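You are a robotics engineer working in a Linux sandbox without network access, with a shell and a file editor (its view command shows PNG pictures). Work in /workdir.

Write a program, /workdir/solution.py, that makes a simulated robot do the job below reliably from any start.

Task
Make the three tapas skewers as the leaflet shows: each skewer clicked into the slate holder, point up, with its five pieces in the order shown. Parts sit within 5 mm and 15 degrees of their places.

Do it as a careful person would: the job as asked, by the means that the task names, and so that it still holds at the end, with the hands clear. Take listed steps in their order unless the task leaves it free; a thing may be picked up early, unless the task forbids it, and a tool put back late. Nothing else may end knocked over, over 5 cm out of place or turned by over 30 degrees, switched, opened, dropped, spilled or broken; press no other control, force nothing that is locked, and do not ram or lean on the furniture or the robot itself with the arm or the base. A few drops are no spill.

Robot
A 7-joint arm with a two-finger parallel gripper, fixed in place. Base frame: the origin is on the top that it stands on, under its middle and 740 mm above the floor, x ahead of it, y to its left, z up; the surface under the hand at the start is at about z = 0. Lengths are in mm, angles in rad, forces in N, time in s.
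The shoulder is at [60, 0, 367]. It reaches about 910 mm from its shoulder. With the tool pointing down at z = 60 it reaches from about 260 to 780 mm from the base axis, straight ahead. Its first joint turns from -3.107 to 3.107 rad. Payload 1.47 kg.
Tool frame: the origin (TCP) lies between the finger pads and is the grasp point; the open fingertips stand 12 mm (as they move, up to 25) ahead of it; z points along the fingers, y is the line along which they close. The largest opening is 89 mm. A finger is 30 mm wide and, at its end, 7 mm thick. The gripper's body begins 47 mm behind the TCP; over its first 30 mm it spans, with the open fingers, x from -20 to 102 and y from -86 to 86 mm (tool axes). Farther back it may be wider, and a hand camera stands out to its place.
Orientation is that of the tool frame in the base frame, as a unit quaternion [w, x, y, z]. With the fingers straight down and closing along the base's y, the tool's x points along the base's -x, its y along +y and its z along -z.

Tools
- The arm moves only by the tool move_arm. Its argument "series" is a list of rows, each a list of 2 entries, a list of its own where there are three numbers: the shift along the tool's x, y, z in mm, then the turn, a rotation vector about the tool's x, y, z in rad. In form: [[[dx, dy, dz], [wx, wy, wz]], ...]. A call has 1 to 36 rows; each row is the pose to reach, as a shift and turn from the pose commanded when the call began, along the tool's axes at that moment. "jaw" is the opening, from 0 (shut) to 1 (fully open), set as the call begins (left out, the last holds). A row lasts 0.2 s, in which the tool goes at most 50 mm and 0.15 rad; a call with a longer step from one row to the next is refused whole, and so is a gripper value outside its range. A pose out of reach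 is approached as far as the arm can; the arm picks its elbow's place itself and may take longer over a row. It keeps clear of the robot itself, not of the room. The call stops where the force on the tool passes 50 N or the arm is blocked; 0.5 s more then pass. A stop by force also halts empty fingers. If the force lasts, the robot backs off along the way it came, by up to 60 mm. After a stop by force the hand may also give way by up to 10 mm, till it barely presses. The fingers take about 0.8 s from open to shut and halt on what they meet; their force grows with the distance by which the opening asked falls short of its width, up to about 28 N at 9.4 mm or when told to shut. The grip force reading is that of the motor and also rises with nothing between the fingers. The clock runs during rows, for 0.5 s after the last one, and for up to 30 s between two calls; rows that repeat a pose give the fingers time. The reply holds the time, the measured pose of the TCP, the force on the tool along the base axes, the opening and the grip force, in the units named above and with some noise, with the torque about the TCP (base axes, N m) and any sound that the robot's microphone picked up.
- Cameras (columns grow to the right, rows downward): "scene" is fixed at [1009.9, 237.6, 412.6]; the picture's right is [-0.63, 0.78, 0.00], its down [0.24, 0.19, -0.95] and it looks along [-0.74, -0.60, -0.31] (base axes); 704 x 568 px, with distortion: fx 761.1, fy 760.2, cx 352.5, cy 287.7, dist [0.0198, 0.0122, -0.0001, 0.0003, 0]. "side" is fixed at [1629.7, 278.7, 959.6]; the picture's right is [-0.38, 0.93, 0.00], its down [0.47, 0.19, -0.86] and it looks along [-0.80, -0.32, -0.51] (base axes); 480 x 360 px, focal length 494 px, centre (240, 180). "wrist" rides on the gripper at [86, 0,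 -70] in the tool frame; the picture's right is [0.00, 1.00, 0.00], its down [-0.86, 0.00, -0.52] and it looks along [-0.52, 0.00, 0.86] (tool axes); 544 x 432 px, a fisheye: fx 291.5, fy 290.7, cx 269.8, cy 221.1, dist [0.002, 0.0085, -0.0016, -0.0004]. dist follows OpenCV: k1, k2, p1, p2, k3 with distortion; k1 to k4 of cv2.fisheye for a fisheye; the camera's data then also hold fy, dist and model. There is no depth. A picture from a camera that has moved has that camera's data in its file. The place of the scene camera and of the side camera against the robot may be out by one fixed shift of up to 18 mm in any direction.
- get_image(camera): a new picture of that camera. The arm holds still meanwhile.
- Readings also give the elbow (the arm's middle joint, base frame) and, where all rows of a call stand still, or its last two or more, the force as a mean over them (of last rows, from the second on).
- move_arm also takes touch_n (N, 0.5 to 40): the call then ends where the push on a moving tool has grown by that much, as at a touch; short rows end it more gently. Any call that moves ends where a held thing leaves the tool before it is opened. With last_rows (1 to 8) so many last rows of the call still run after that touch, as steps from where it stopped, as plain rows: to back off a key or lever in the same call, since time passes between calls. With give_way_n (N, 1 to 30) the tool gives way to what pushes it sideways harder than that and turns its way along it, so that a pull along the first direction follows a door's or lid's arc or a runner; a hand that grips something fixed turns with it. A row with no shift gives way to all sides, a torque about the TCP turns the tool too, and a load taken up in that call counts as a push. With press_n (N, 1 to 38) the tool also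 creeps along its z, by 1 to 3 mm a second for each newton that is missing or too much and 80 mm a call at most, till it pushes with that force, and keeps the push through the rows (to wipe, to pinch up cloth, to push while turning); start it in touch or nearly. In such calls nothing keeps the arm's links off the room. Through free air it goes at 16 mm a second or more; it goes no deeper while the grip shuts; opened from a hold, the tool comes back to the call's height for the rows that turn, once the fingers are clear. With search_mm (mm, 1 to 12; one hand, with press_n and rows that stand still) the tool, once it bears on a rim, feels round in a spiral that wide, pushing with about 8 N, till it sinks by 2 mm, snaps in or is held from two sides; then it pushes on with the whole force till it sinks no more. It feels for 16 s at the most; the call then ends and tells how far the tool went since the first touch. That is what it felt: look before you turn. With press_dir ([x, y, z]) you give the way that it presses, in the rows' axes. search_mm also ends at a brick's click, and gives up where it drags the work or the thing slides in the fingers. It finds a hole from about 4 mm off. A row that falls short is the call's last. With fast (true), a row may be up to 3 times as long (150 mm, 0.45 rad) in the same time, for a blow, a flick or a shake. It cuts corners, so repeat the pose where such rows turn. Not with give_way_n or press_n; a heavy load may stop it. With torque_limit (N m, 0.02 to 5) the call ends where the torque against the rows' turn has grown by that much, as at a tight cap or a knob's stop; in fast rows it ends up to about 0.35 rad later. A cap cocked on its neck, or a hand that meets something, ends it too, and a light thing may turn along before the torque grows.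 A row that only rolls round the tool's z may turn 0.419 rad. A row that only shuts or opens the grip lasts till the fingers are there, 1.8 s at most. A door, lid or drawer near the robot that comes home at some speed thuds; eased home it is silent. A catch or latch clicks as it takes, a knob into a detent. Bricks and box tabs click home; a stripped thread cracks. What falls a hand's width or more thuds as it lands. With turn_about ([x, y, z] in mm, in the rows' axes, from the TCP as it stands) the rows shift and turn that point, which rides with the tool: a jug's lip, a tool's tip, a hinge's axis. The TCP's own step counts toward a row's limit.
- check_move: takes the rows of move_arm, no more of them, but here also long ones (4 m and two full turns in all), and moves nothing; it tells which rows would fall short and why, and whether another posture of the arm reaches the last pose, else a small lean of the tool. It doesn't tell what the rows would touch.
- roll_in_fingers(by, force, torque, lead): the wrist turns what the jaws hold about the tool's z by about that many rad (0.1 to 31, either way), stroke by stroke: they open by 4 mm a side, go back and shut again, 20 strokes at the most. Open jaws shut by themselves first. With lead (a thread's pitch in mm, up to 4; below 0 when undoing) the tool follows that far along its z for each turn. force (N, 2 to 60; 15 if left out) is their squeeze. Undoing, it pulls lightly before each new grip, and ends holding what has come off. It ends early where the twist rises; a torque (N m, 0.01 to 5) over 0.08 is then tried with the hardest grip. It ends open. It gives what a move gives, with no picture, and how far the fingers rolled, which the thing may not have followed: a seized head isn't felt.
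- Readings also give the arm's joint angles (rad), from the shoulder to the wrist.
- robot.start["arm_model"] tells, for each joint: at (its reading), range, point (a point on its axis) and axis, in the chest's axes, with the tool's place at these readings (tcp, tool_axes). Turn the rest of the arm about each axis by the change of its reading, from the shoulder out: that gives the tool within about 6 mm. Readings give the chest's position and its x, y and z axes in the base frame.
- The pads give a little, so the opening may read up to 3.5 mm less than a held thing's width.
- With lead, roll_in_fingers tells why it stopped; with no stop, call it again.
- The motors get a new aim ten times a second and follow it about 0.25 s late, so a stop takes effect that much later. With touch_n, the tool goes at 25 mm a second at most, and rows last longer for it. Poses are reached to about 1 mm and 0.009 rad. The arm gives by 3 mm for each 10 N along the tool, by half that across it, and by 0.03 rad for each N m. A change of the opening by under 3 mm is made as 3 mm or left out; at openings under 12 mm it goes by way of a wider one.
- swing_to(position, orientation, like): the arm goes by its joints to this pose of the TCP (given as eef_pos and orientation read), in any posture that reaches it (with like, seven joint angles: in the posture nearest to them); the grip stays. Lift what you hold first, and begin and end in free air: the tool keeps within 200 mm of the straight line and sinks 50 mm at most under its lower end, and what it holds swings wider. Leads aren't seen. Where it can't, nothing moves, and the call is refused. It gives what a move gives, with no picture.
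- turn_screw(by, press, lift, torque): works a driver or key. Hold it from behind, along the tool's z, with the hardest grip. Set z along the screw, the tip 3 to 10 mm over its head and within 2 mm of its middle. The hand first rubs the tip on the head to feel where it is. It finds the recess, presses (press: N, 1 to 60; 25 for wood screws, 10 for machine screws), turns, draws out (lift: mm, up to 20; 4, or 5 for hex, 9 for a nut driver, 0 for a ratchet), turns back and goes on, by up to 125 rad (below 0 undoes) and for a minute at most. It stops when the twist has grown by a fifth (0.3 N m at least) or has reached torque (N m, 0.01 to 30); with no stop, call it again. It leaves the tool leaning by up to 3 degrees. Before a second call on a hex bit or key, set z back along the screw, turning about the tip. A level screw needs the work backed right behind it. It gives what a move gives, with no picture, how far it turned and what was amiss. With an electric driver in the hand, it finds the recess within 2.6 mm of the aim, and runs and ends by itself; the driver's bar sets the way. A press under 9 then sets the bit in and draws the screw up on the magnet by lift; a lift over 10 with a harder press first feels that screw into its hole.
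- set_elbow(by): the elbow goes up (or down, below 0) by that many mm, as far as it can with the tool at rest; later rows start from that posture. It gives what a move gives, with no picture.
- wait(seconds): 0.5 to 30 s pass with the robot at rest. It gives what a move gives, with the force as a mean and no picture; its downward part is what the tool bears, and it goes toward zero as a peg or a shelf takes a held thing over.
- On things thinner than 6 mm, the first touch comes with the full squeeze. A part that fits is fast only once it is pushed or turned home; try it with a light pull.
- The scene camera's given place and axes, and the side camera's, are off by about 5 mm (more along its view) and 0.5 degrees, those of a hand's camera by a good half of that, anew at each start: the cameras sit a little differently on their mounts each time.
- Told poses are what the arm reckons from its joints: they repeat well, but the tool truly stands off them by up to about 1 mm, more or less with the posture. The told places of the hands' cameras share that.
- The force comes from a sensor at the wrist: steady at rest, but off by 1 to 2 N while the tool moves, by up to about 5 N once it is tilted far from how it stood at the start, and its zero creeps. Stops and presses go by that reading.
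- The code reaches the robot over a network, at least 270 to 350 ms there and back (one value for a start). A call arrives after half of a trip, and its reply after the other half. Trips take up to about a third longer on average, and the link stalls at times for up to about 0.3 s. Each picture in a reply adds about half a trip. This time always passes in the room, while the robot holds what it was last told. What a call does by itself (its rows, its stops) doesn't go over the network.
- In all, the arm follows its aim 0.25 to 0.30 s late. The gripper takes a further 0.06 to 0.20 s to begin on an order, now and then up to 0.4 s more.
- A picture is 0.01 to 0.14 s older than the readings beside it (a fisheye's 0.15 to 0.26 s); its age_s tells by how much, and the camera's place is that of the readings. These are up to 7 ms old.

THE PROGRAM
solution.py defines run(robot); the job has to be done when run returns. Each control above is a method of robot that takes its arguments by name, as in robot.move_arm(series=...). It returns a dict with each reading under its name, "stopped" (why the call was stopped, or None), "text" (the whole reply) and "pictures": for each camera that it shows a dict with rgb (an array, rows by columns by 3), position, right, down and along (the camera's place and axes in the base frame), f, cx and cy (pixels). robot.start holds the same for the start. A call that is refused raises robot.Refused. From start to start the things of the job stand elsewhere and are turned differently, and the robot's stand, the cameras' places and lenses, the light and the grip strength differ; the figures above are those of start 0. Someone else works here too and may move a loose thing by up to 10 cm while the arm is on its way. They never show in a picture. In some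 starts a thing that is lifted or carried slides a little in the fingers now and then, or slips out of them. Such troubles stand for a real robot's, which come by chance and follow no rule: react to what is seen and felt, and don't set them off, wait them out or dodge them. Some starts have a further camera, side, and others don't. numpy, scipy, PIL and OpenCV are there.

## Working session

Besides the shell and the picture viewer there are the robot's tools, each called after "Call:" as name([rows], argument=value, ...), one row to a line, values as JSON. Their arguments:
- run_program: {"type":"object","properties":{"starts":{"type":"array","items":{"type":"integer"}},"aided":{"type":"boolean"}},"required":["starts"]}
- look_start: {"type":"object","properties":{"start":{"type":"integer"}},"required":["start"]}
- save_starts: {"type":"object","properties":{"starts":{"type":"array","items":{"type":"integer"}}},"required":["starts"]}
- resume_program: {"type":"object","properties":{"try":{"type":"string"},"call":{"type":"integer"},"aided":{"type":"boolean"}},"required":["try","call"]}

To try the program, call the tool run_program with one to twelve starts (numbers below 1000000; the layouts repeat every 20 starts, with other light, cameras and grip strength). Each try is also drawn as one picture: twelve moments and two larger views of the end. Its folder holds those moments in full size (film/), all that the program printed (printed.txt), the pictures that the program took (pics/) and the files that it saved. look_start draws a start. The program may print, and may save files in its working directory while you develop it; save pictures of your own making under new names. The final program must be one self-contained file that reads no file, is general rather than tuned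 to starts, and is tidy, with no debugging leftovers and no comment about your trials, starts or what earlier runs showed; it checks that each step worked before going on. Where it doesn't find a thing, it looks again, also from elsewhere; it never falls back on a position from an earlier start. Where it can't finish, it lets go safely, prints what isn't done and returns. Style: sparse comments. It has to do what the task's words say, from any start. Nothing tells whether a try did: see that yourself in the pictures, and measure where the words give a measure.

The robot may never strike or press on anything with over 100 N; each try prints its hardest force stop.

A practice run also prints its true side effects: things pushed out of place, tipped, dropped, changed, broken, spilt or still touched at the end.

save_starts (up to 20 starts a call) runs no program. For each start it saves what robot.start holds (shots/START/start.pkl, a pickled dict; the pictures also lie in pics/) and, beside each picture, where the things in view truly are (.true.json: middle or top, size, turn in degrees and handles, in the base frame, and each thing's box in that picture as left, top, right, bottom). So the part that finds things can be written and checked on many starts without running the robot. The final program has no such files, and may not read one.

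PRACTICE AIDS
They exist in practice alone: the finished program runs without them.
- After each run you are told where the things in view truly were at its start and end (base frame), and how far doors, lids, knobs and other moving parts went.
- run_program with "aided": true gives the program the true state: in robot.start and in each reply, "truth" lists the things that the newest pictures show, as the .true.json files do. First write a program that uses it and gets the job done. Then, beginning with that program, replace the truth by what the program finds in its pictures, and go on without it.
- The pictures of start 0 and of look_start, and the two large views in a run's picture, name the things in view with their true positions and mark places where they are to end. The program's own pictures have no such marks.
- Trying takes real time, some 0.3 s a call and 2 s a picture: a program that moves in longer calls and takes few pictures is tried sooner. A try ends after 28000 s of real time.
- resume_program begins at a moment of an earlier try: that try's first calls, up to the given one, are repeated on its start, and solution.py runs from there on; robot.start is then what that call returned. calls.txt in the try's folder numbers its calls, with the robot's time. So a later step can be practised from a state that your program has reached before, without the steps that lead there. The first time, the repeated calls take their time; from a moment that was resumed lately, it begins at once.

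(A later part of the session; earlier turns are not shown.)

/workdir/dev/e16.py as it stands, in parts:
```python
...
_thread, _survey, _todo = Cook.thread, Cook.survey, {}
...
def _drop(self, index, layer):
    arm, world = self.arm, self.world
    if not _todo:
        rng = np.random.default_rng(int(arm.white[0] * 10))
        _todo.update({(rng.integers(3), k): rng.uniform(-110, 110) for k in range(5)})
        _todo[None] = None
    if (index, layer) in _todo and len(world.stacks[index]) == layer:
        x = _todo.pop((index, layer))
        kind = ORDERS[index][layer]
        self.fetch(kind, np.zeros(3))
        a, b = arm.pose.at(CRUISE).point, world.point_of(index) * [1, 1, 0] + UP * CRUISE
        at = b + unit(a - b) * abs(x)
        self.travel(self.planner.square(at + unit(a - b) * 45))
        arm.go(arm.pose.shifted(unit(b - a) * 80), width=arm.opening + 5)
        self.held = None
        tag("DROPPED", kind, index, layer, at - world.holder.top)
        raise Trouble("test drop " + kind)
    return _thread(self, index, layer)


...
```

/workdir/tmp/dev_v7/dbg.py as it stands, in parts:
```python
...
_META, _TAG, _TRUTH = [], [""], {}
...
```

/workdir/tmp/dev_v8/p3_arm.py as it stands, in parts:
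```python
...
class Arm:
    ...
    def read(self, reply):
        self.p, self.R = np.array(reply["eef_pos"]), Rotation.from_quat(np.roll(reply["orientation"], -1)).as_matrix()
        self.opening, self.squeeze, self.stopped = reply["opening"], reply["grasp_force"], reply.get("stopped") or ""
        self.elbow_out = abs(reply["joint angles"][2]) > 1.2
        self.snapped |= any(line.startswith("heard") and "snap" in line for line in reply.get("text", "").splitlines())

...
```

```bash
cd /workdir && python - <<'E'
import cv2, numpy as np
rows=[]
for s,calls in ((122,(308,313,318)),(124,(134,136,151)),(127,(119,122,141))):
    ims=[]
    for c in calls:
        im=cv2.imread(f'runs/048_start{s}/pics/{c+1:03d}_wrist.png')
        cv2.putText(im,f'{s} call {c}',(4,18),0,0.6,(0,255,255),2); ims.append(im)
    rows.append(np.hstack(ims))
cv2.imwrite('tmp/a.png',np.vstack(rows))
E
cat dev/p5_world.py
```

```text
LEAFLET = (-212.0, 0.0), (212.0, 306.0)
LEAFLET_LEAN = 30.0
DARK_PRINT = [((73, 26), (195, 75)), ((-46, 21), (45, 43)), ((-195, 208), (-78, 238))]
PEDESTAL = (-135.0, -132.0, 105.0), (155.0, 132.0, 105.0)
# Other furniture may stand right by the table's ends.
TABLE_END = (600.0, -360.0, -30.0), (600.0, 440.0, 150.0)
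RANGE = 520.0


def on_leaflet(places, spots):
    """Points of the leaning board, for its places (x, y, yaw) and spots (across, up) on it."""
    lean = np.radians(LEAFLET_LEAN)
    points = np.column_stack([-spots[:, 0], -np.sin(lean) * spots[:, 1], np.cos(lean) * spots[:, 1]])
    return points @ np.swapaxes(yawed(places[..., 2]), -1, -2) + (places * [1, 1, 0])[..., None, :]


def border(low, high, step):
    points = lattice(low, high, step)
    return points[(np.isclose(points, low) | np.isclose(points, high))[:, :2].any(axis=1)]


def find_leaflet(views, holder):
    def match(gap):
        dark = np.vstack([border(np.add(low, 3), np.add(high, -3), 9) for low, high in DARK_PRINT])
        light = np.vstack([border(np.add(low, -gap), np.add(high, gap), 9) for low, high in DARK_PRINT])

        def score(places):
            total = 0.0
            for view, (spots, sign) in itertools.product(views, ((dark, -1), (light, 1))):
                pixels = view.project(on_leaflet(places, spots))
                shade = np.clip(sample(view.tint, pixels)[..., 2] + 0.5, -0.3, 0.3)
                total = total + sign * (shade * sample(view.free, pixels)).mean(axis=1)
            return total / len(views)
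        return score

    behind = np.append(holder.place(0, -170)[:2], holder.yaw)
    place, _ = climb(match(7), behind, [50, 30, 8], 500, 5)
    place, quality = climb(match(3), place, [4, 4, 1], 100, 6)
    note("leaflet", place, quality)  #D
    if quality < 0.07:
        raise Trouble("the leaflet is not found")
    return place


def find_trays(views, holder):
    """Middle, half size and yaw of each tray."""
    step = 2.0
    grid = level_grid(holder.top * [1, 1, 0] + 8 * UP, 600, step)
    seen = [view.at(view.free, grid) * unit(view.eye - grid)[..., 2] ** 4 for view in views]
    blue = sum(w * (view.at(view.tint, grid)[..., 1] > TRAY_BLUE / 2) for view, w in zip(views, seen))
    mask = cv2.morphologyEx((blue > 0.5 * sum(seen) + 0.01).astype(np.uint8), cv2.MORPH_OPEN, np.ones((7, 7)))
    trays = []
    for contour in cv2.findContours(mask, cv2.RETR_EXTERNAL, cv2.CHAIN_APPROX_NONE)[0]:
        middle, size, yaw = cv2.minAreaRect(contour)
        if min(size) * step > 150:
            trays.append(((grid[0, 0] + np.append(middle, 0) * step) * [1, 1, 0], np.array(size) * step / 2, yaw))
    return trays


def find_skewers(views, holder):
    """Places of upright skewers, the plainest first."""
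    heights = TRAY_FLOOR + HANDLE_LENGTH + np.linspace(14, 0.8 * SHAFT_LENGTH, 8)

    def score(feet):
        shafts = feet[..., None, :] + np.outer(heights, UP)
        seen = sum(view.at(view.free, shafts).sum(axis=-1) for view in views)
        return sum(woodiness(view, shafts, UP).sum(axis=-1) for view in views) / (seen + len(heights) / 2)

    found = []
    for x in (-330, 0, 330):
        grid = level_grid(holder.place(x, -20) * [1, 1, 0], 190, 2.0)
        for i in peaks(score(grid).astype(np.float32), 0.06, 12)[:6]:
            near = level_grid(grid[i], 2.5, 0.25).reshape(-1, 3)
            fine = score(near)
            note("skewer?", near[fine.argmax()], round(fine.max(), 2))  #D
            if fine.max() > 0.13 and all(apart(grid[i], other) > 10 for _, other in found):
                found.append((fine.max(), near[fine.argmax()]))
    return [place for _, place in sorted(found, key=lambda pair: -pair[0])]


def showing(views, point):
    """The views in which the hand does not cover the point, the nearest first."""
    views = [view for view in views if view.at(view.free, point + CIRCLE * 5).min() > 0.99]
    return sorted(views, key=lambda view: np.linalg.norm(view.eye - point))


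class World:
    """What stands where: the holder, the leaflet, the trays, the skewers and the pieces."""

    def __init__(self):
        self.holder = self.table = self.leaflet = None
        self.trays, self.sockets, self.pieces, self.stacks = [], [], [], {}
        self.dismissed, self.balks = [], []

    def survey(self, views, holder):
        self.leaflet, self.trays, self.pieces = find_leaflet(views, holder), find_trays(views, holder), []
        self.holder, self.table = holder, holder.top[2] - HOLDER_SIZE[2]
        for place in find_skewers(views, holder):
            if self.missing("skewer") and all(apart(place, holder.hole(index)) > 9 for index in self.stacks):
                sunk = min(apart(place, holder.hole(index)) for index in range(len(ORDERS))) < 6
                centre = place + UP * (self.surface(place) - sunk * (SEAT_DEPTH - 1.5) + HANDLE_LENGTH / 2)
                if near := showing(views, centre):
                    handle = Piece("skewer", centre).standing(near[:3], 2.0)
                    note("handle", handle.centre, np.round([handle.outline, handle.off_colour], 2).tolist())  #D
                    if handle.outline > 0.35 and handle.off_colour < 3.3 and not self.at(handle.centre):
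                        self.pieces.append(handle)
        self.sockets = self.sockets or [skewer.foot for skewer in self.pieces]
        for view in views:
            self.observe(view)
        for index, stack in self.stacks.items():
            for kind in ORDERS[index][len(stack):][:1]:
                if self.missing(kind) and self.bears(views, index, kind):
                    stack.append(kind)
        for kind in SHAPES:
            if self.missing(kind):
                self.suspect(views, kind)

    def of_kind(self, kind):
        return [piece for piece in self.pieces if piece.kind == kind]

    def missing(self, kind):
        wanted = sum((["skewer"] + order).count(kind) for order in ORDERS)
        placed = sum((["skewer"] + stack).count(kind) for stack in self.stacks.values())
        return max(wanted - placed - len(self.of_kind(kind)), 0)

    def at(self, point):
        return next((piece for piece in self.pieces if apart(piece.centre, point) < 4), None)

    def doubts(self, point):
        """How often a close look has found nothing to take at this place."""
        return sum(apart(point, place) < 15 for place in self.dismissed)

    def balked(self, piece, azimuth):
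        """How often a pinch of it from about this side has failed."""
        sides = [side for place, side in self.balks if apart(piece.centre, place) < 8]
        return sum(np.cos(np.radians(azimuth - side)) ** 2 for side in sides)

    def forget(self, piece):
        self.pieces = [other for other in self.pieces if apart(other.centre, piece.centre) > 6]

    def surface(self, point):
        if (np.abs((point - self.holder.top) @ yawed(self.holder.yaw))[:2] < HOLDER_SIZE[:2] / 2).all():
            return self.holder.top[2]
        inside = any((np.abs((point - middle) @ yawed(yaw))[:2] < half).all() for middle, half, yaw in self.trays)
        return self.table + TRAY_FLOOR * inside

    def stack_top(self, index):
        filled = sum(SHAPES[kind].height for kind in self.stacks[index])
        return self.holder.hole(index) + UP * (HANDLE_LENGTH - SEAT_DEPTH + filled)

    def point_of(self, index):
        return self.holder.hole(index) + UP * (HANDLE_LENGTH - SEAT_DEPTH + SHAFT_LENGTH)

    def posts(self):
        """Upright round things as (foot, top, radius)."""
        posts = [(foot, foot[2] + SOCKET_TOP - TRAY_FLOOR, 11.0) for foot in self.sockets]
        for index, stack in self.stacks.items():
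            foot = self.holder.hole(index)
            posts += [(foot, self.stack_top(index)[2], 15.0 if stack else 6.0), (foot, self.point_of(index)[2], 2.0)]
        return posts

    def obstacles(self, but=None):
        """Balls (x, y, z, radius) on everything that the hand must keep off, but one piece."""
        size, end = HOLDER_SIZE / 2 * [1, 1, 0], lattice(*TABLE_END, 25)
        fixed = np.vstack([lattice(-size, size, 7), border(-size - 24 * UP, size - 8 * UP, 8), end, end * [-1, 1, 1]])
        parts = [(self.holder.top + fixed @ yawed(self.holder.yaw).T, 0.0),
                 (on_leaflet(self.leaflet, lattice(*LEAFLET, 11)), 4.0), (lattice(*PEDESTAL, 14), 2.0)]
        for middle, half, yaw in self.trays:
            rim = border([*(2.5 - half), 0], [*(half - 2.5), 0], 3) @ yawed(yaw).T
            parts.append((middle + rim + UP * (self.table + TRAY_RIM - 3), 3.0))
        for foot, top, radius in self.posts():
            parts.append((lattice(foot, [*foot[:2], max(top - 0.6 * radius, foot[2])], 5), radius))
        balls = [np.column_stack([points, np.full(len(points), radius)]) for points, radius in parts]
        others = [piece for piece in self.pieces if but is None or apart(piece.centre, but.centre) > 6]
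        return np.vstack(balls + [piece.balls() for piece in others])

    def shows(self, view):
        """A test of whether a loose piece at a point would show whole, and from above, in the picture."""
        mask = view.free.copy()
        for low in lattice(LEAFLET[0], np.array(LEAFLET[1]) - [106, 102], 106):
            view.cover(mask, on_leaflet(self.leaflet, lattice(low + [0, 6], low + [106, 108], 55)))
        view.cover(mask, lattice(*PEDESTAL, 60))
        feet = [skewer.foot for skewer in self.of_kind("skewer") if skewer.upright]
        for foot, top, radius in self.posts() + [(foot, foot[2] + HANDLE_LENGTH, 6.0) for foot in feet]:
            if radius > 3:
                view.cover(mask, np.vstack([foot + CIRCLE * radius, [*foot[:2], top] + CIRCLE * radius]))

        def test(point, radius=11):
            steep = view.eye[2] - point[2] > 0.75 * np.linalg.norm(view.eye - point)
            return steep and view.at(mask, point + CIRCLE * radius).min() > 0.99
        return test

    def clear_views(self, views, point):
        """The views in which nothing hides the point, the nearest first."""
        def hidden(view):
            return self.surface(point) < SOCKET_TOP < self.surface(view.on_level(point, self.holder.top[2] + 3))

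        return [view for view in showing(views, point) if not hidden(view) and self.shows(view)(point, 2)]

    def ground(self, view, spot):
        """The level on which a thing rests that shows at this spot."""
        level = self.surface(view.on_level(spot, self.holder.top[2] + 10))
        return level if level > SOCKET_TOP else self.surface(spot)

    def observe(self, view):
        """Brings the pieces up to date where the picture shows them well."""
        shown, found = self.shows(view), []
        for spot, tint in blobs(view, 0.15):
            if shown(spot) and apart(spot, self.holder.top) < RANGE:
                level = self.ground(view, spot)
                fits = [Piece(kind, view.on_level(spot, level + SHAPES[kind].height / 2)).standing([view])
                        for kind in FOODS if resembles(tint, kind)]
                found += [piece for piece in fits if piece.merit > 0.42 and piece.outline > 0.33]
        kept = [piece for piece in self.pieces if piece.kind in FOODS
                and (not shown(piece.centre) or piece.colour_misfit(view) < 2.5)]
        self.pieces = self.of_kind("skewer")
        for piece in sorted(found, key=lambda piece: -piece.merit) + kept:
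            if all(apart(piece.centre, other.centre) > 15 for other in self.pieces):
                self.pieces.append(piece)

    def suspect(self, views, kind):
        """Takes the likeliest of the unexplained blobs for the missing things of a kind."""
        def unexplained(piece, others):
            return all(apart(piece.centre, other.centre) > 13 for other in others)

        def likeliest(pieces):
            return sorted(pieces, key=lambda one: 0.15 * self.doubts(one.centre) + 0.12 * one.off_colour - one.outline)

        hints, fits = [], []
        for view in views:
            shown = self.shows(view)
            for spot, tint in blobs(view, 0.1):
                if shown(spot, 2) and apart(spot, self.holder.top) < RANGE and resembles(tint, kind):
                    hint = Piece(kind, view.on_level(spot, self.ground(view, spot) + SHAPES[kind].radius))
                    if unexplained(hint, self.pieces):
                        hints.append(hint if kind == "skewer" else hint.standing([view]))
        for hint in likeliest(hints):
            if len(fits) < 12 and unexplained(hint, fits) and (clear := self.clear_views(views, hint.centre)):
                fits.append(hint.resting(clear[:3], hint.centre[2] - hint.shape.radius))
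        for piece in likeliest(fits):
            if piece.merit > 0.0: note("   suspect", piece.kind, piece.centre, piece.frame[:, 2], np.round([piece.merit, piece.outline, piece.mouth, piece.off_colour], 2).tolist())  #D
            if self.missing(kind) and piece.merit > 0.05 and unexplained(piece, self.pieces):
                self.pieces.append(piece)

    def bears(self, views, index, kind):
        """Whether the pictures show such a piece on top of what the skewer is known to bear."""
        centre = self.stack_top(index) + UP * SHAPES[kind].height / 2
        if not (near := showing(views, centre)):
            return False
        top = Piece(kind, centre, yawed(self.holder.yaw)).standing(near[:3], 1.0)
        note("on skewer", top.centre - centre, round(bearing(top.frame[:, 0])), np.round([top.merit, top.outline, top.mouth, top.off_colour], 2).tolist())  #D
        return top.outline > 0.33 and top.off_colour < 2.6 and apart(top.centre, centre) < 4.5[ WARN:0@0.007] global loadsave.cpp:275 findDecoder imread_('runs/048_start122/pics/309_wrist.png'): can't open/read file: check file path/integrity
Traceback (most recent call last):
  File "<stdin>", line 8, in <module>
ValueError: all the input arrays must have same number of dimensions, but the array at index 0 has 1 dimension(s) and the array at index 1 has 3 dimension(s)
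```

View /workdir/tmp/a.png

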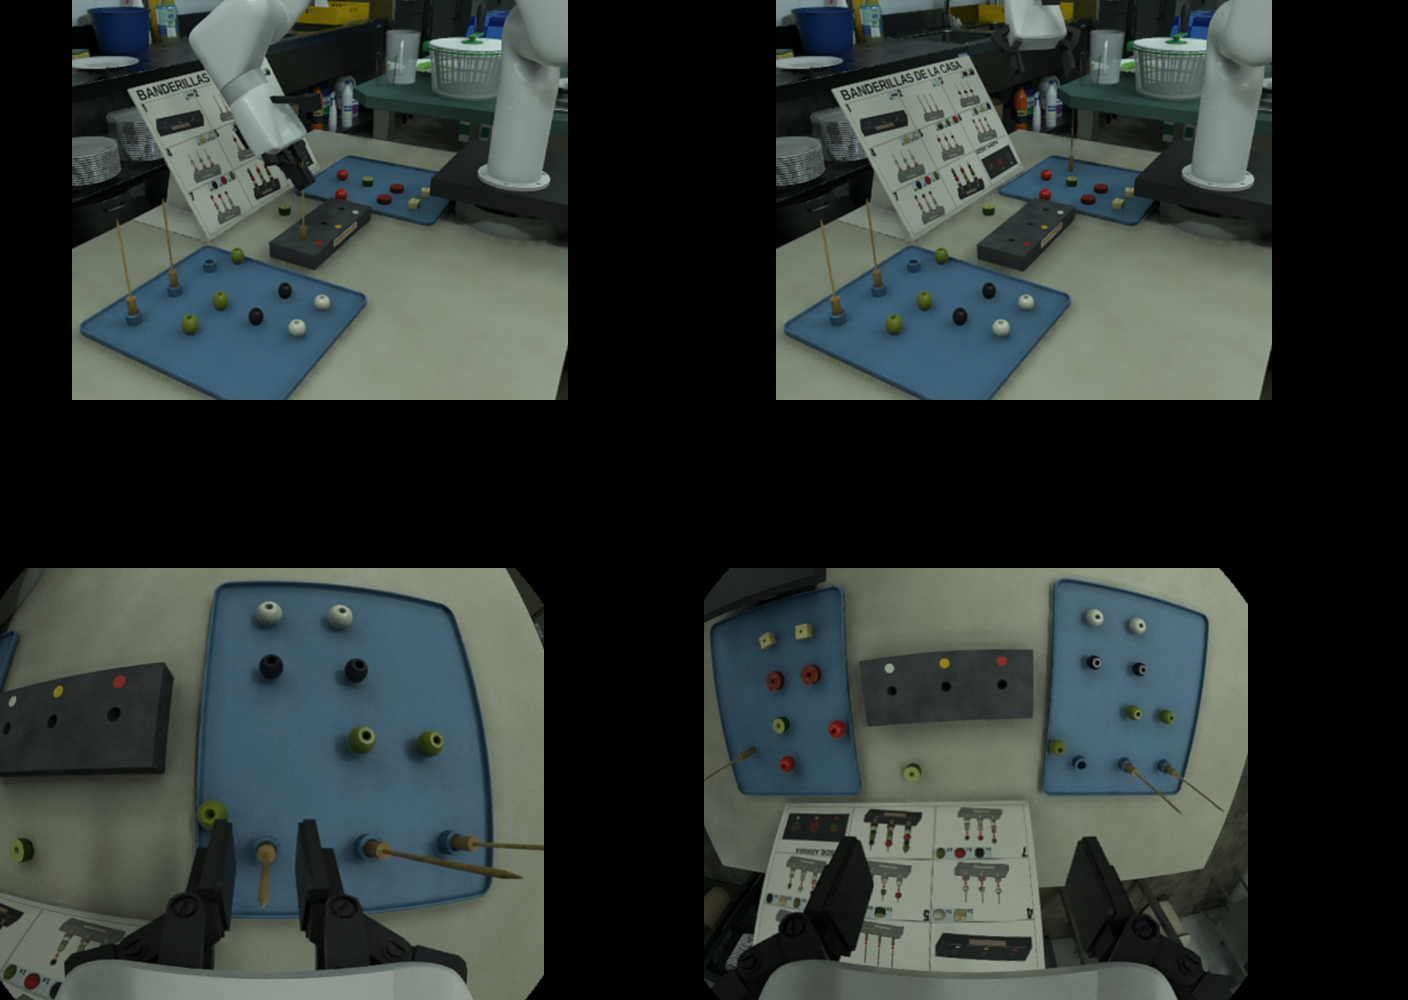

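```bash
cd /workdir && python - <<'E'
import cv2, numpy as np, glob
rows=[]
for s,calls in ((122,(308,313,318)),(124,(134,136,151)),(127,(119,122,141))):
    gi=[int(l.split()[0]) for l in open(f'runs/048_start{s}/calls.txt') if 'get_image' in l]
    fs=sorted(f for f in glob.glob(f'runs/048_start{s}/pics/*.png') if not f.split('/')[-1].startswith('000'))
    print(len(gi),len(fs))
    ims=[]
    for c in calls:
        im=cv2.imread(fs[gi.index(c)]); print(fs[gi.index(c)])
        cv2.putText(im,f'{s} call {c}',(4,18),0,0.6,(0,255,255),2); ims.append(im)
    rows.append(np.hstack(ims))
cv2.imwrite('tmp/b.png',np.vstack(rows))
E
```

```text
85 85
runs/048_start122/pics/351_wrist.png
runs/048_start122/pics/356_wrist.png
runs/048_start122/pics/361_wrist.png
87 87
runs/048_start124/pics/163_wrist.png
runs/048_start124/pics/165_wrist.png
runs/048_start124/pics/182_wrist.png
87 87
runs/048_start127/pics/147_wrist.png
runs/048_start127/pics/151_wrist.png
runs/048_start127/pics/173_wrist.png
```

View /workdir/tmp/b.png

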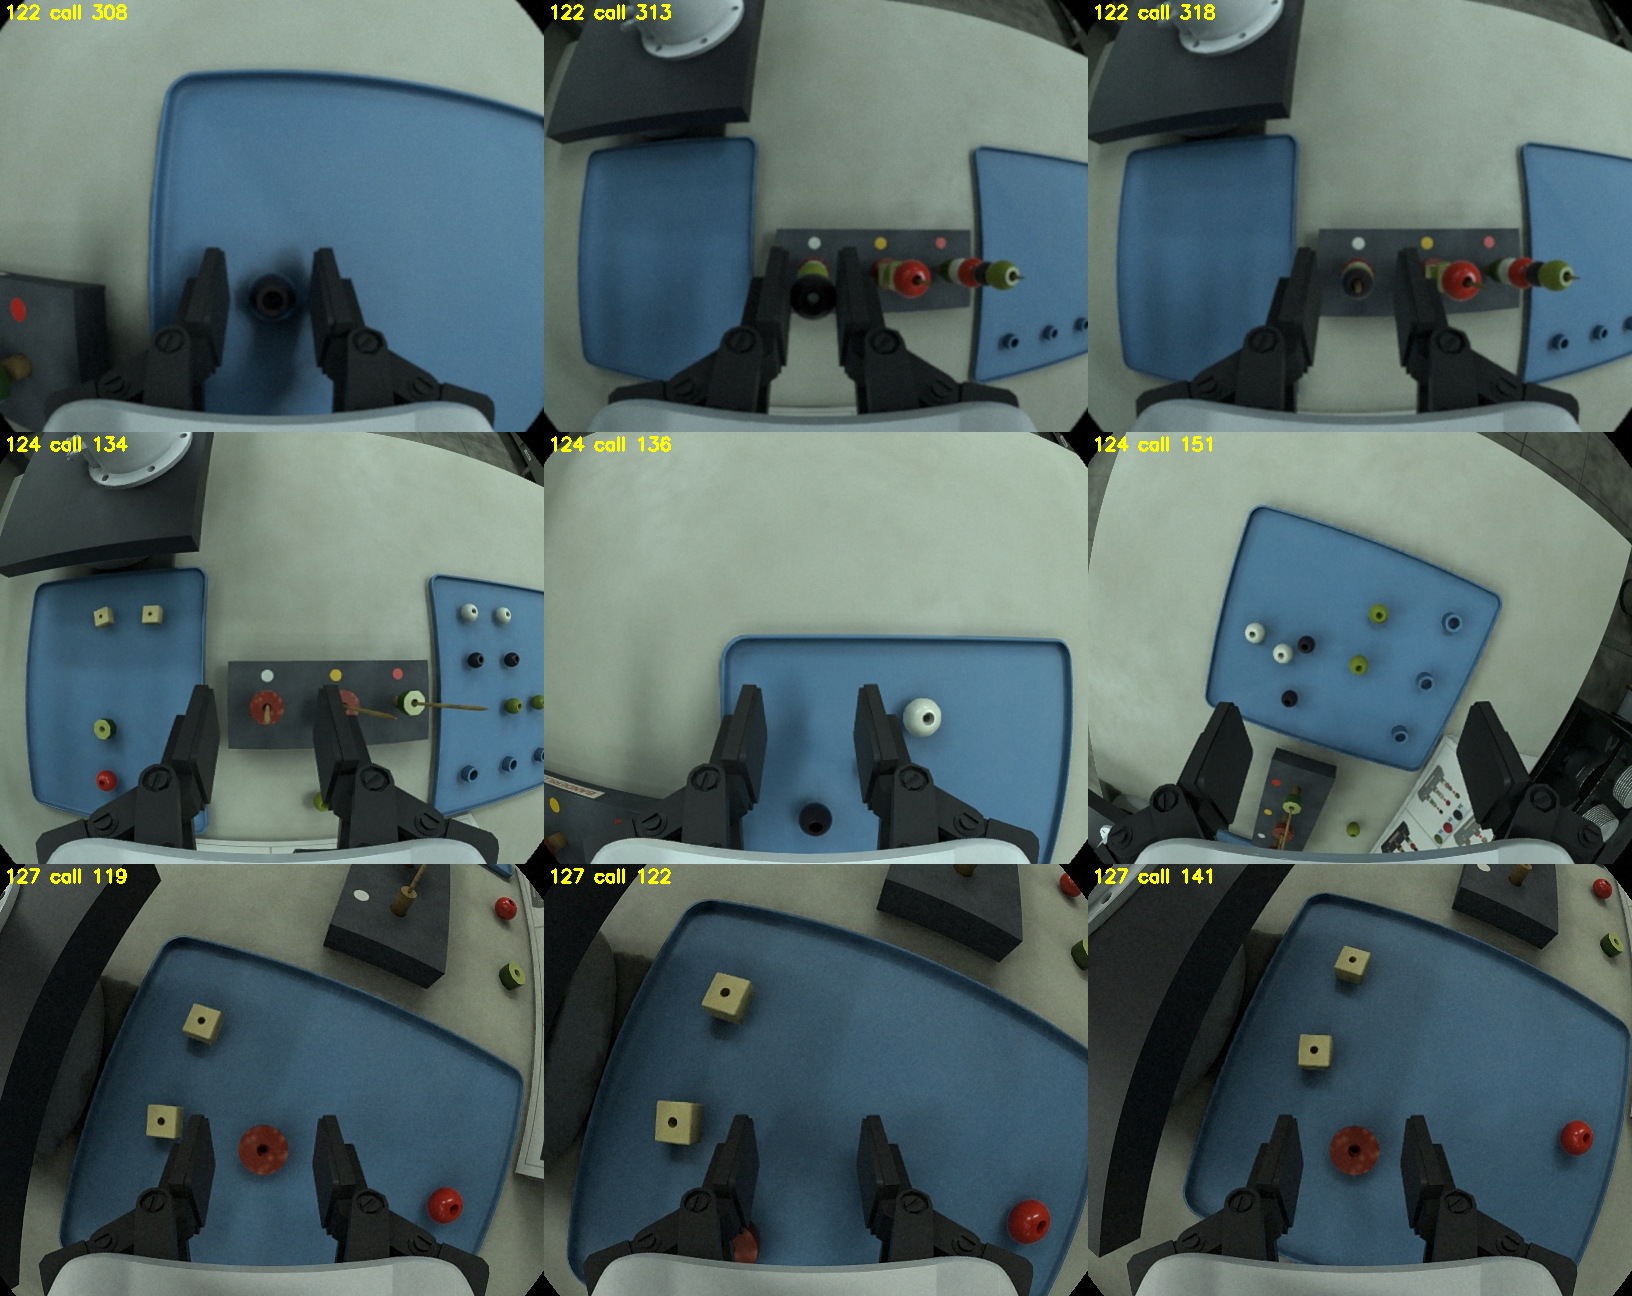

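```bash
cd /workdir && cat dev/dbg.py | head -70; python - <<'E'
s=open('dev/e16.py').read()
s=s.replace("    if not _todo:\n","    if not _TRUTH.get(\"now\"):\n        return _thread(self, index, layer)\n    if not _todo:\n")
open('dev/e17.py','w').write(s)
E
./build.sh dev dev/e17.py
```

```text
import pickle as _pickle, time as _time
np.set_printoptions(precision=1, suppress=True, linewidth=200)
_LOG = open("log.txt", "w")
_META, _TAG, _TRUTH = [], [""], {}
_STD = ('time_s', 'eef_pos', 'orientation', 'wrist_force', 'wrist_torque', 'opening', 'grasp_force', 'joint angles',
        'elbow', 'chest position', 'chest axes', "joints allow a turn about the tool's z of")


def note(*a):
    print(*a, file=_LOG)
    _LOG.flush()


def tag(*a):
    _TAG[0] = " ".join(str(x) for x in a)
    note("##", _TAG[0])


class _Spy:
    def __init__(self, robot):
        self._r, self.start, self.n, self.last = robot, robot.start, 0, robot.start

    def __getattr__(self, name):
        def call(**kw):
            try:
                r = getattr(self._r, name)(**kw)
            except self._r.Refused as e:
                note("REFUSED", name, e)
                raise
            self.n += 1
            if name == "get_image":
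                _META.append(dict(tag=_TAG[0], cam=kw["camera"], truth=r.get("truth"), p=self.last["eef_pos"],
                                  quat=self.last["orientation"], opening=self.last["opening"], n=self.n))
                _pickle.dump(_META, open("meta.pkl", "wb"))
                if r.get("truth") is not None:
                    _TRUTH["now"] = r["truth"]
                note(self.n, "pic", len(_META) - 1, kw["camera"])
            elif name == "check_move":
                note(self.n, "check", {k: v for k, v in r.items() if k in ("text", "stopped")}, list(r))
            else:
                self.last = r
                extra = [l for l in r["text"].split("\n") if l.split(":")[0] not in _STD]
                note(self.n, name[:5], len(kw.get("series", [])), {k: np.round(v, 2).tolist() for k, v in kw.items() if k not in ("series", "like", "orientation", "position")} or "",
                     "t", r["time_s"], "p", r["eef_pos"], "F", r["wrist_force"], "o", r["opening"], r["grasp_force"],
                     "q", np.array(r["joint angles"]), r["stopped"] or "", extra or "")
            return r
        return getattr(self._r, name) if name == "Refused" else call


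_run = run


def run(robot):
    _run(_Spy(robot))
1628 solution.py
```

Call:
run_program(starts=[4,15,7,9], aided=true)

```text
start 4: the program ran to its end; ended at 2110 s after 947 calls; force stops 0; side effects: none; picture: runs/049_start4/film.png
truly, at the start (base frame, mm): slate skewer holder middle [275.0, -280.0, 16.0], turned 180.0 degrees; gherkin chunk middle [160.0, -372.0, 8.0], turned -130.0 degrees; pearl onion middle [471.0, -172.0, 14.0], turned 180.0 degrees; cherry tomato middle [61.0, -410.0, 16.0], turned 13.0 degrees; black olive middle [473.0, -235.0, 15.0], turned 180.0 degrees; green olive middle [266.0, -392.0, 13.0], turned -125.0 degrees; chorizo slice middle [77.0, -245.0, 10.0], turned 180.0 degrees; cheese cube middle [71.0, -180.0, 12.0], turned 180.0 degrees; green olive middle [545.0, -300.0, 17.0], turned -163.0 degrees; cheese cube middle [3.0, -180.0, 12.0], turned -163.0 degrees; cherry tomato middle [10.0, -380.0, 16.0], turned -163.0 degrees; chorizo slice middle [9.0, -245.0, 10.0], turned -163.0 degrees; pearl onion middle [539.0, -172.0, 14.0], turned -163.0 degrees; gherkin chunk middle [11.0, -315.0, 12.0], turned -163.0 degrees; green olive middle [609.0, -300.0, 17.0], turned -146.0 degrees; black olive middle [547.0, -235.0, 15.0], turned -163.0 degrees
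truly, at the end (base frame, mm): slate skewer holder middle [275.0, -280.0, 16.0], turned 180.0 degrees; gherkin chunk middle [205.0, -280.0, 94.0], turned -20.0 degrees; pearl onion middle [345.0, -279.0, 80.0], turned 179.0 degrees; cherry tomato middle [61.0, -410.0, 16.0], turned 13.0 degrees; black olive middle [304.0, -262.0, 43.0], turned 180.0 degrees; green olive middle [345.0, -281.0, 149.0], turned -22.0 degrees; chorizo slice middle [276.0, -281.0, 60.0], turned -114.0 degrees; cheese cube middle [276.0, -280.0, 74.0], turned 179.0 degrees; green olive middle [275.0, -279.0, 95.0], turned -157.0 degrees; cheese cube middle [218.0, -259.0, 40.0], turned -164.0 degrees; cherry tomato middle [345.0, -279.0, 102.0], turned -145.0 degrees; chorizo slice middle [204.0, -281.0, 60.0], turned -93.0 degrees; pearl onion middle [204.0, -281.0, 76.0], turned 136.0 degrees; gherkin chunk middle [346.0, -280.0, 62.0], turned -67.0 degrees; green olive middle [205.0, -279.0, 115.0], turned -138.0 degrees; black olive middle [345.0, -279.0, 125.0], turned -158.0 degrees
Mishap: test drop gherkin
Mishap: test drop onion
Mishap: the onion is hemmed in
Mishap: test drop gherkin
Mishap: test drop cheese
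Mishap: the cheese is hemmed in
Mishap: the cheese is hemmed in
Mishap: the cheese is hemmed in
Mishap: the cheese is hemmed in
Mishap: the cheese is hemmed in
Mishap: the cheese is hemmed in
Mishap: the onion is hemmed in
Mishap: no cheese is found
Mishap: no cheese is found
Mishap: test drop black olive
Mishap: the black olive is hemmed in
Mishap: the black olive is not where it seemed to be
Mishap: the black olive is hemmed in
Mishap: a pose is out of reach
Mishap: a pose is out of reach
Mishap: the black olive is not where it seemed to be
Mishap: the black olive is not where it seemed to be
Mishap: stopped in row 5: the arm was blocked (arm near the robot's body)
Mishap: the black olive is not where it seemed to be
Not done at the yellow dot: cheese, tomato
Not done at the white dot: black olive

start 15: the program ran to its end; ended at 2570 s after 1150 calls; force stops 0; side effects: none; picture: runs/049_start15/film.png
truly, at the start (base frame, mm): slate skewer holder middle [325.0, -280.0, 16.0], turned 180.0 degrees; gherkin chunk middle [165.0, -290.0, 12.0], turned -13.0 degrees; pearl onion middle [521.0, -172.0, 14.0], turned 180.0 degrees; cherry tomato middle [167.0, -411.0, 16.0], turned -119.0 degrees; black olive middle [523.0, -235.0, 15.0], turned 180.0 degrees; green olive middle [310.0, -395.0, 13.0], turned 123.0 degrees; chorizo slice middle [127.0, -245.0, 10.0], turned 180.0 degrees; cheese cube middle [121.0, -180.0, 12.0], turned 180.0 degrees; green olive middle [595.0, -300.0, 17.0], turned -163.0 degrees; cheese cube middle [53.0, -180.0, 12.0], turned -163.0 degrees; cherry tomato middle [60.0, -380.0, 16.0], turned -163.0 degrees; chorizo slice middle [59.0, -245.0, 10.0], turned -163.0 degrees; pearl onion middle [589.0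, -172.0, 14.0], turned -163.0 degrees; gherkin chunk middle [61.0, -315.0, 12.0], turned -163.0 degrees; green olive middle [659.0, -300.0, 17.0], turned -146.0 degrees; black olive middle [597.0, -235.0, 15.0], turned -163.0 degrees
truly, at the end (base frame, mm): slate skewer holder middle [325.0, -280.0, 16.0], turned 180.0 degrees; gherkin chunk middle [255.0, -281.0, 94.0], turned 59.0 degrees; pearl onion middle [255.0, -281.0, 76.0], turned -54.0 degrees; cherry tomato middle [396.0, -280.0, 102.0], turned 1.0 degrees; black olive middle [394.0, -279.0, 125.0], turned 180.0 degrees; green olive middle [254.0, -280.0, 115.0], turned 32.0 degrees; chorizo slice middle [325.0, -280.0, 60.0], turned -141.0 degrees; cheese cube middle [324.0, -280.0, 74.0], turned 180.0 degrees; green olive middle [325.0, -279.0, 95.0], turned -158.0 degrees; cheese cube middle [324.0, -280.0, 116.0], turned 180.0 degrees; cherry tomato middle [325.0, -280.0, 136.0], turned 29.0 degrees; chorizo slice middle [255.0, -281.0, 60.0], turned -106.0 degrees; pearl onion middle [394.0, -281.0, 80.0], turned -158.0 degrees; gherkin chunk middle [394.0, -281.0, 62.0], turned 146.0 degrees; green olive middle [350.0, -296.0, 43.0], turned -34.0 degrees; black olive middle [293.0, -265.0, 42.0], turned -85.0 degrees
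Mishap: test drop gherkin
Mishap: the gherkin is hemmed in
Mishap: test drop onion
Mishap: the onion is hemmed in
Mishap: test drop tomato
Mishap: test drop green olive
Mishap: the green olive is hemmed in
Mishap: the green olive is hemmed in
Mishap: the green olive is hemmed in
Mishap: the green olive is hemmed in
Mishap: the green olive is hemmed in
Mishap: the green olive is hemmed in
Mishap: the green olive is hemmed in
Mishap: the green olive is hemmed in
Mishap: no green olive is found
Mishap: the green olive is hemmed in
Mishap: the green olive is hemmed in
Mishap: test drop black olive
Mishap: the black olive is hemmed in
Mishap: a pose is out of reach
Mishap: the black olive is not where it seemed to be
Mishap: the black olive is hemmed in
Mishap: a pose is out of reach
Mishap: the black olive is not where it seemed to be
Mishap: the black olive is not where it seemed to be
Mishap: the black olive is not where it seemed to be
Mishap: the black olive is not where it seemed to be
Not done at the red dot: green olive
Not done at the white dot: black olive

start 7: the program ran to its end; ended at 1811 s after 837 calls; force stops 0; side effects: none; picture: runs/049_start7/film.png
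truly, at the start (base frame, mm): slate skewer holder middle [275.0, -280.0, 16.0], turned 180.0 degrees; gherkin chunk middle [229.0, -417.0, 8.0], turned 10.0 degrees; pearl onion middle [471.0, -172.0, 14.0], turned 180.0 degrees; cherry tomato middle [324.0, -411.0, 12.0], turned 55.0 degrees; black olive middle [473.0, -235.0, 15.0], turned 180.0 degrees; green olive middle [475.0, -300.0, 17.0], turned 180.0 degrees; chorizo slice middle [77.0, -245.0, 10.0], turned 180.0 degrees; cheese cube middle [71.0, -180.0, 12.0], turned 180.0 degrees; green olive middle [545.0, -300.0, 17.0], turned -163.0 degrees; cheese cube middle [3.0, -180.0, 12.0], turned -163.0 degrees; cherry tomato middle [10.0, -380.0, 16.0], turned -163.0 degrees; chorizo slice middle [9.0, -245.0, 10.0], turned -163.0 degrees; pearl onion middle [539.0, -172.0, 14.0], turned -163.0 degrees; gherkin chunk middle [11.0, -315.0, 12.0], turned -163.0 degrees; green olive middle [609.0, -300.0, 17.0], turned -146.0 degrees; black olive middle [547.0, -235.0, 15.0], turned -163.0 degrees
truly, at the end (base frame, mm): slate skewer holder middle [275.0, -280.0, 16.0], turned -180.0 degrees; gherkin chunk middle [205.0, -281.0, 94.0], turned 113.0 degrees; pearl onion middle [206.0, -281.0, 76.0], turned 22.0 degrees; cherry tomato middle [345.0, -280.0, 102.0], turned -68.0 degrees; black olive middle [402.0, -263.0, 10.0], turned 32.0 degrees; green olive middle [346.0, -280.0, 149.0], turned 121.0 degrees; chorizo slice middle [275.0, -280.0, 60.0], turned -78.0 degrees; cheese cube middle [275.0, -280.0, 74.0], turned -179.0 degrees; green olive middle [275.0, -279.0, 95.0], turned -158.0 degrees; cheese cube middle [275.0, -280.0, 116.0], turned 180.0 degrees; cherry tomato middle [275.0,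 -281.0, 136.0], turned 28.0 degrees; chorizo slice middle [204.0, -280.0, 60.0], turned -94.0 degrees; pearl onion middle [345.0, -281.0, 80.0], turned -158.0 degrees; gherkin chunk middle [345.0, -280.0, 62.0], turned -49.0 degrees; green olive middle [204.0, -280.0, 115.0], turned -137.0 degrees; black olive middle [345.0, -279.0, 125.0], turned -158.0 degrees
Mishap: test drop gherkin
Mishap: the gherkin is hemmed in
Mishap: test drop onion
Mishap: test drop tomato
Mishap: test drop green olive
Mishap: test drop black olive
Mishap: the black olive is hemmed in
Mishap: a pose is out of reach
Mishap: a pose is out of reach
Mishap: the black olive is hemmed in
Mishap: a pose is out of reach
Mishap: a pose is out of reach
Mishap: the black olive is not where it seemed to be
Mishap: the black olive is not where it seemed to be
Mishap: a pose is out of reach
Not done at the white dot: black olive

start 9: the program ran to its end; ended at 1620 s after 715 calls; force stops 0; side effects: none; picture: runs/049_start9/film.png
truly, at the start (base frame, mm): slate skewer holder middle [175.0, -330.0, 16.0], turned 180.0 degrees; gherkin chunk middle [19.0, -467.0, 12.0], turned 19.0 degrees; pearl onion middle [371.0, -222.0, 14.0], turned 180.0 degrees; cherry tomato middle [198.0, -453.0, 12.0], turned 5.0 degrees; black olive middle [373.0, -285.0, 15.0], turned 180.0 degrees; green olive middle [375.0, -350.0, 17.0], turned 180.0 degrees; chorizo slice middle [-23.0, -295.0, 10.0], turned 180.0 degrees; cheese cube middle [-29.0, -230.0, 12.0], turned 180.0 degrees; green olive middle [445.0, -350.0, 17.0], turned -163.0 degrees; cheese cube middle [-97.0, -230.0, 12.0], turned -163.0 degrees; cherry tomato middle [-90.0, -430.0, 16.0], turned -163.0 degrees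; chorizo slice middle [-91.0, -295.0, 10.0], turned -163.0 degrees; pearl onion middle [439.0, -222.0, 14.0], turned -163.0 degrees; gherkin chunk middle [-89.0, -365.0, 12.0], turned -163.0 degrees; green olive middle [509.0, -350.0, 17.0], turned -146.0 degrees; black olive middle [447.0, -285.0, 15.0], turned -163.0 degrees
truly, at the end (base frame, mm): slate skewer holder middle [175.0, -330.0, 16.0], turned 180.0 degrees; gherkin chunk middle [104.0, -330.0, 94.0], turned 141.0 degrees; pearl onion middle [244.0, -331.0, 80.0], turned -179.0 degrees; cherry tomato middle [175.0, -330.0, 136.0], turned -112.0 degrees; black olive middle [104.0, -330.0, 139.0], turned -61.0 degrees; green olive middle [174.0, -330.0, 95.0], turned -180.0 degrees; chorizo slice middle [175.0, -330.0, 60.0], turned -113.0 degrees; cheese cube middle [175.0, -331.0, 116.0], turned -90.0 degrees; green olive middle [105.0, -330.0, 115.0], turned -158.0 degrees; cheese cube middle [175.0, -331.0, 74.0], turned -90.0 degrees; cherry tomato middle [244.0, -330.0, 102.0], turned 49.0 degrees; chorizo slice middle [105.0, -331.0, 60.0], turned -16.0 degrees; pearl onion middle [104.0, -330.0, 76.0], turned -157.0 degrees; gherkin chunk middle [245.0, -331.0, 62.0], turned -119.0 degrees; green olive middle [244.0, -329.0, 149.0], turned 60.0 degrees; black olive middle [245.0, -329.0, 125.0], turned -157.0 degrees
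Mishap: test drop chorizo
Mishap: test drop cheese
Mishap: the cheese is hemmed in
Mishap: the cheese is hemmed in
Mishap: test drop tomato
Mishap: no cheese is found
Mishap: the cheese is hemmed in
Mishap: test drop green olive
Mishap: test drop black olive
```

```bash
cd /workdir && cp tmp/final_v8.py solution.py && ls runs/049_start7 && grep -n 'MISHAP\|DROPPED\|TRUE black' runs/049_start7/log.txt | tail -40; cat dev/p3_arm.py
```

```text
calls.txt
film
film.png
log.txt
meta.pkl
pics
printed.txt
solution.py
163:## DROPPED gherkin 0 0 [ 67.1  -0.2 172.5]
164:MISHAP test drop gherkin
235:MISHAP the gherkin is hemmed in
422:## DROPPED onion 2 1 [-12.3  23.4 172.8]
423:MISHAP test drop onion
519:## DROPPED tomato 0 2 [-19.9 -26.8 172.3]
520:MISHAP test drop tomato
748:## DROPPED green olive 2 3 [ 23.7  -7.  172.8]
749:MISHAP test drop green olive
968:## DROPPED black olive 2 4 [-18.7   8.5 172.4]
969:MISHAP test drop black olive
1020:TRUE black olive [ 402. -263.   10.] [127.  17. -22.] 90 32.0
1048:MISHAP the black olive is hemmed in
1094:TRUE black olive [ 402. -263.   10.] [127.  17. -23.] 90 32.0
1101:MISHAP a pose is out of reach
1151:TRUE black olive [ 402. -263.   10.] [127.  17. -22.] 90 32.0
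1167:MISHAP a pose is out of reach
1232:TRUE black olive [ 402. -263.   10.] [127.  17. -22.] 90 32.0
1260:MISHAP the black olive is hemmed in
1309:TRUE black olive [ 402. -263.   10.] [127.  17. -22.] 90 32.0
1321:MISHAP a pose is out of reach
1367:TRUE black olive [ 402. -263.   10.] [127.  17. -23.] 90 32.0
1383:MISHAP a pose is out of reach
1440:TRUE black olive [ 402. -263.   10.] [127.  17. -22.] 90 32.0
1460:MISHAP the black olive is not where it seemed to be
1505:TRUE black olive [ 402. -263.   10.] [127.  17. -22.] 90 32.0
1526:MISHAP the black olive is not where it seemed to be
1571:TRUE black olive [ 402. -263.   10.] [127.  17. -22.] 90 32.0
1583:MISHAP a pose is out of reach


class Pose:
    """The hand by its pinch point (level with the pads' lowest corner), azimuth, lean and sideways tilt."""

    def __init__(self, point, azimuth, lean=LEAN, tilt=0.0):
        self.point, self.angles = np.array(point, float), np.array([azimuth, lean, tilt], float)
        self.azimuth, self.lean = azimuth, lean
        self.R = turn(np.radians(tilt) * heading(azimuth)) @ attitude(azimuth, lean)
        x = -13 * np.clip(lean / LEAN, -1, 1)
        self.p = self.point - self.R @ [x, 0, FINGERTIP] + UP * (np.abs(self.R[2]) @ [15 - abs(x), 7, 0])

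    def at(self, z):
        return Pose([*self.point[:2], z], *self.angles)

    def shifted(self, by):
        return Pose(self.point + by, *self.angles)

    def holding(self, spot, point):
        """Shifted so that a spot of the tool lies at the point."""
        return self.shifted(point - self.p - self.R @ spot)

    def toward(self, goal, step):
        by, angles = goal.point - self.point, goal.angles - self.angles
        n = int(np.ceil(max(np.linalg.norm(by) / step, np.linalg.norm(angles) / 7.0, 1e-6)))
        return [Pose(self.point + by * t, *self.angles + angles * t) for t in np.arange(1, n + 1) / n]


def clearance(poses, opening, cloud):
    """Least gap between the hand and the obstacles; at the fingers a gap counts threefold."""
    boxes = hand_boxes(opening)
    middle, half, weight = boxes.mean(axis=1), np.diff(boxes, axis=1)[:, 0] / 2, np.ones(len(boxes))
    weight[:2] = 3
    least = 50.0
    cloud = cloud[apart(cloud[:, :3], poses[0].p) < 380 + apart(poses[0].p, poses[-1].p)]
    for pose in poses:
        local = (cloud[:, :3] - pose.p) @ pose.R
        local[:, 1] = np.abs(local[:, 1])
        near = (local[:, 1] < 125) & (np.abs(local[:, 0] - 28) < 125) & (local[:, 2] < 55)
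        gaps = np.linalg.norm(np.maximum(np.abs(local[near, None] - middle) - half, 0), axis=2) - cloud[near, 3:]
        lowest = pose.p[2] + middle @ pose.R[2] - half @ np.abs(pose.R[2])
        least = min(least, (gaps * weight).min(initial=least), lowest[2:].min() - TRAY_FLOOR)
        if least <= 0:
            break
    return least


def between(start, end):
    """Frames from one frame to another, in steps that a row can take."""
    shift, twist = end[0] - start[0], Rotation.from_matrix(start[1].T @ end[1]).as_rotvec()
    n = int(max(np.linalg.norm(shift) / 45, np.linalg.norm(twist) / 0.14)) + 1
    return [(start[0] + shift * t, start[1] @ turn(twist * t)) for t in np.arange(1, n + 1) / n]


class Arm:
    def __init__(self, robot):
        self.robot, self.model, self.pose = robot, Kinematics(robot.start), None
        self.mount, self.white, self.snapped = np.zeros(6), None, False
        self.read(robot.start)
        self.aim = self.p, self.R

    def read(self, reply):
        self.p, self.R = np.array(reply["eef_pos"]), Rotation.from_quat(np.roll(reply["orientation"], -1)).as_matrix()
        self.opening, self.squeeze, self.stopped = reply["opening"], reply["grasp_force"], reply.get("stopped") or ""
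        self.elbow_out = abs(reply["joint angles"][2]) > 1.2
        self.snapped |= any(line.startswith("heard") and "snap" in line for line in reply.get("text", "").splitlines())

    def feels(self):
        return self.squeeze > 0.6 and self.opening > 1.5

    def rows(self, frames):
        p, R = self.aim
        return [[(R.T @ (to - p)).tolist(), Rotation.from_matrix(R.T @ axes).as_rotvec().tolist()]
                for to, axes in frames]

    def follow(self, frames, width=None, **options):
        """Runs the frames; the aim is mostly kept by dead reckoning, which is steadier than the readings."""
        if width is not None:
            options["jaw"] = float(np.clip(width / FULL_OPENING, 0, 1))
        frames = [frame for start, end in zip([self.aim] + frames, frames) for frame in between(start, end)]
        for i in range(0, len(frames), 36):
            part = frames[i:i + 36]
            self.read(self.robot.move_arm(series=self.rows(part), **options))
            if "left the tool" in self.stopped and self.feels():
                self.aim = self.p, self.R
                done = i + np.argmin([np.linalg.norm(self.p - p) + 200 * angle_between(self.R, R) for p, R in part])
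                return self.follow(frames[done + 1:] or frames[-1:], **options)
            p, R = part[-1]
            off = max(np.linalg.norm(self.p - p), 130 * angle_between(self.R, R))
            if self.stopped or off > 4:
                self.aim = self.p, self.R
                return False
            gain = 0.2 if off < 1.2 else 0.6
            self.aim = p + gain * (self.p - p), R @ turn(gain * Rotation.from_matrix(R.T @ self.R).as_rotvec())
        return True

    def go(self, *goals, step=40.0, **options):
        poses = [self.pose]
        for goal in goals:
            poses += poses[-1].toward(goal, step)
        arrived = self.follow([(pose.p, pose.R) for pose in poses[1:] + poses[-1:]], **options)
        near = min(poses, key=lambda pose: np.linalg.norm(pose.p - self.p) + 200 * angle_between(pose.R, self.R))
        self.pose = poses[-1] if arrived else near.shifted(self.p - near.p)
        return arrived

    def spot(self, point):
        """Tool coordinates of a point once the closing fingers have centred it."""
        return (point - self.p) @ self.R * [1, 0, 1]

    def where(self, spot):
        return self.p + self.R @ spot

    def bring(self, spot, target, **options):
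        """Shifts a spot of the tool to the target, reckoned from where the tool reads now."""
        self.aim, self.pose = (self.p, self.aim[1]), self.pose.shifted(self.p - self.pose.p)
        return self.go(self.pose.shifted(target - self.where(spot)), **options)

    def rise(self, z):
        """Straight up from wherever the tool is, as far as it reaches; false if something stops it."""
        self.pose, (p, R) = None, self.aim
        return p[2] > z - 1 or self.follow([(p + UP * (z - p[2]), R)]) or not self.stopped

    def grip(self, width):
        self.follow([self.aim] * 2, width)

    def press(self, force, rows, **options):
        """Pushes straight down."""
        self.read(self.robot.move_arm(series=self.rows([self.aim] * rows), press_n=force,
                                      press_dir=(-self.aim[1][2]).tolist(), **options))
        self.aim, self.pose = (self.p, self.R), self.pose.shifted(self.p - self.pose.p)

    def roomy(self, facing, swivel):
        return Pose(self.model.foot + 420 * heading(facing) + OVERHEAD * UP, facing + swivel, 10)

    def swing(self, facing, swivel):
        """Up, then by the joints to a roomy pose; where that is refused, again from a nearer one."""
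        pose = self.roomy(facing, swivel)
        goal = {"position": pose.p.tolist(), "orientation": np.roll(Rotation.from_matrix(pose.R).as_quat(), 1).tolist()}
        if not self.rise(OVERHEAD + FINGERTIP):
            return False
        like = {"like": self.model.posture(pose.p, pose.R)[0].tolist()}
        for options in (like, like, {}):
            try:
                self.read(self.robot.swing_to(**goal, **options))
                break
            except self.robot.Refused:
                here = self.facing(self.p)
                other = self.roomy(here, np.clip(swivel_of(self.R, here), -100, 100))
                self.follow([(other.p, other.R)])
        arrived = not self.stopped and np.linalg.norm(self.p - pose.p) < 4 and angle_between(self.R, pose.R) < 0.05
        self.aim, self.pose = ((pose.p, pose.R), pose) if arrived else ((self.p, self.R), None)
        return arrived

    def ease(self, poses, cloud):
        """The least margin of the joints in rad; 100 mm of room round the wrist count as one."""
        postures, margins = zip(*(self.model.posture(pose.p, pose.R) for pose in poses))
        wrists = [self.model.forward(q)[2][5] for q in postures]
        return min(*margins, ((cdist(wrists, cloud[:, :3]) - cloud[:, 3]).min() - WRIST_RADIUS) / 100)

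    def facing(self, point):
        return bearing(point - self.model.foot)

    def look(self):
        picture = self.robot.get_image(camera="wrist")["pictures"]["wrist"]
        return View(picture, self.p, self.R, self.opening, self.mount, self.white)
```

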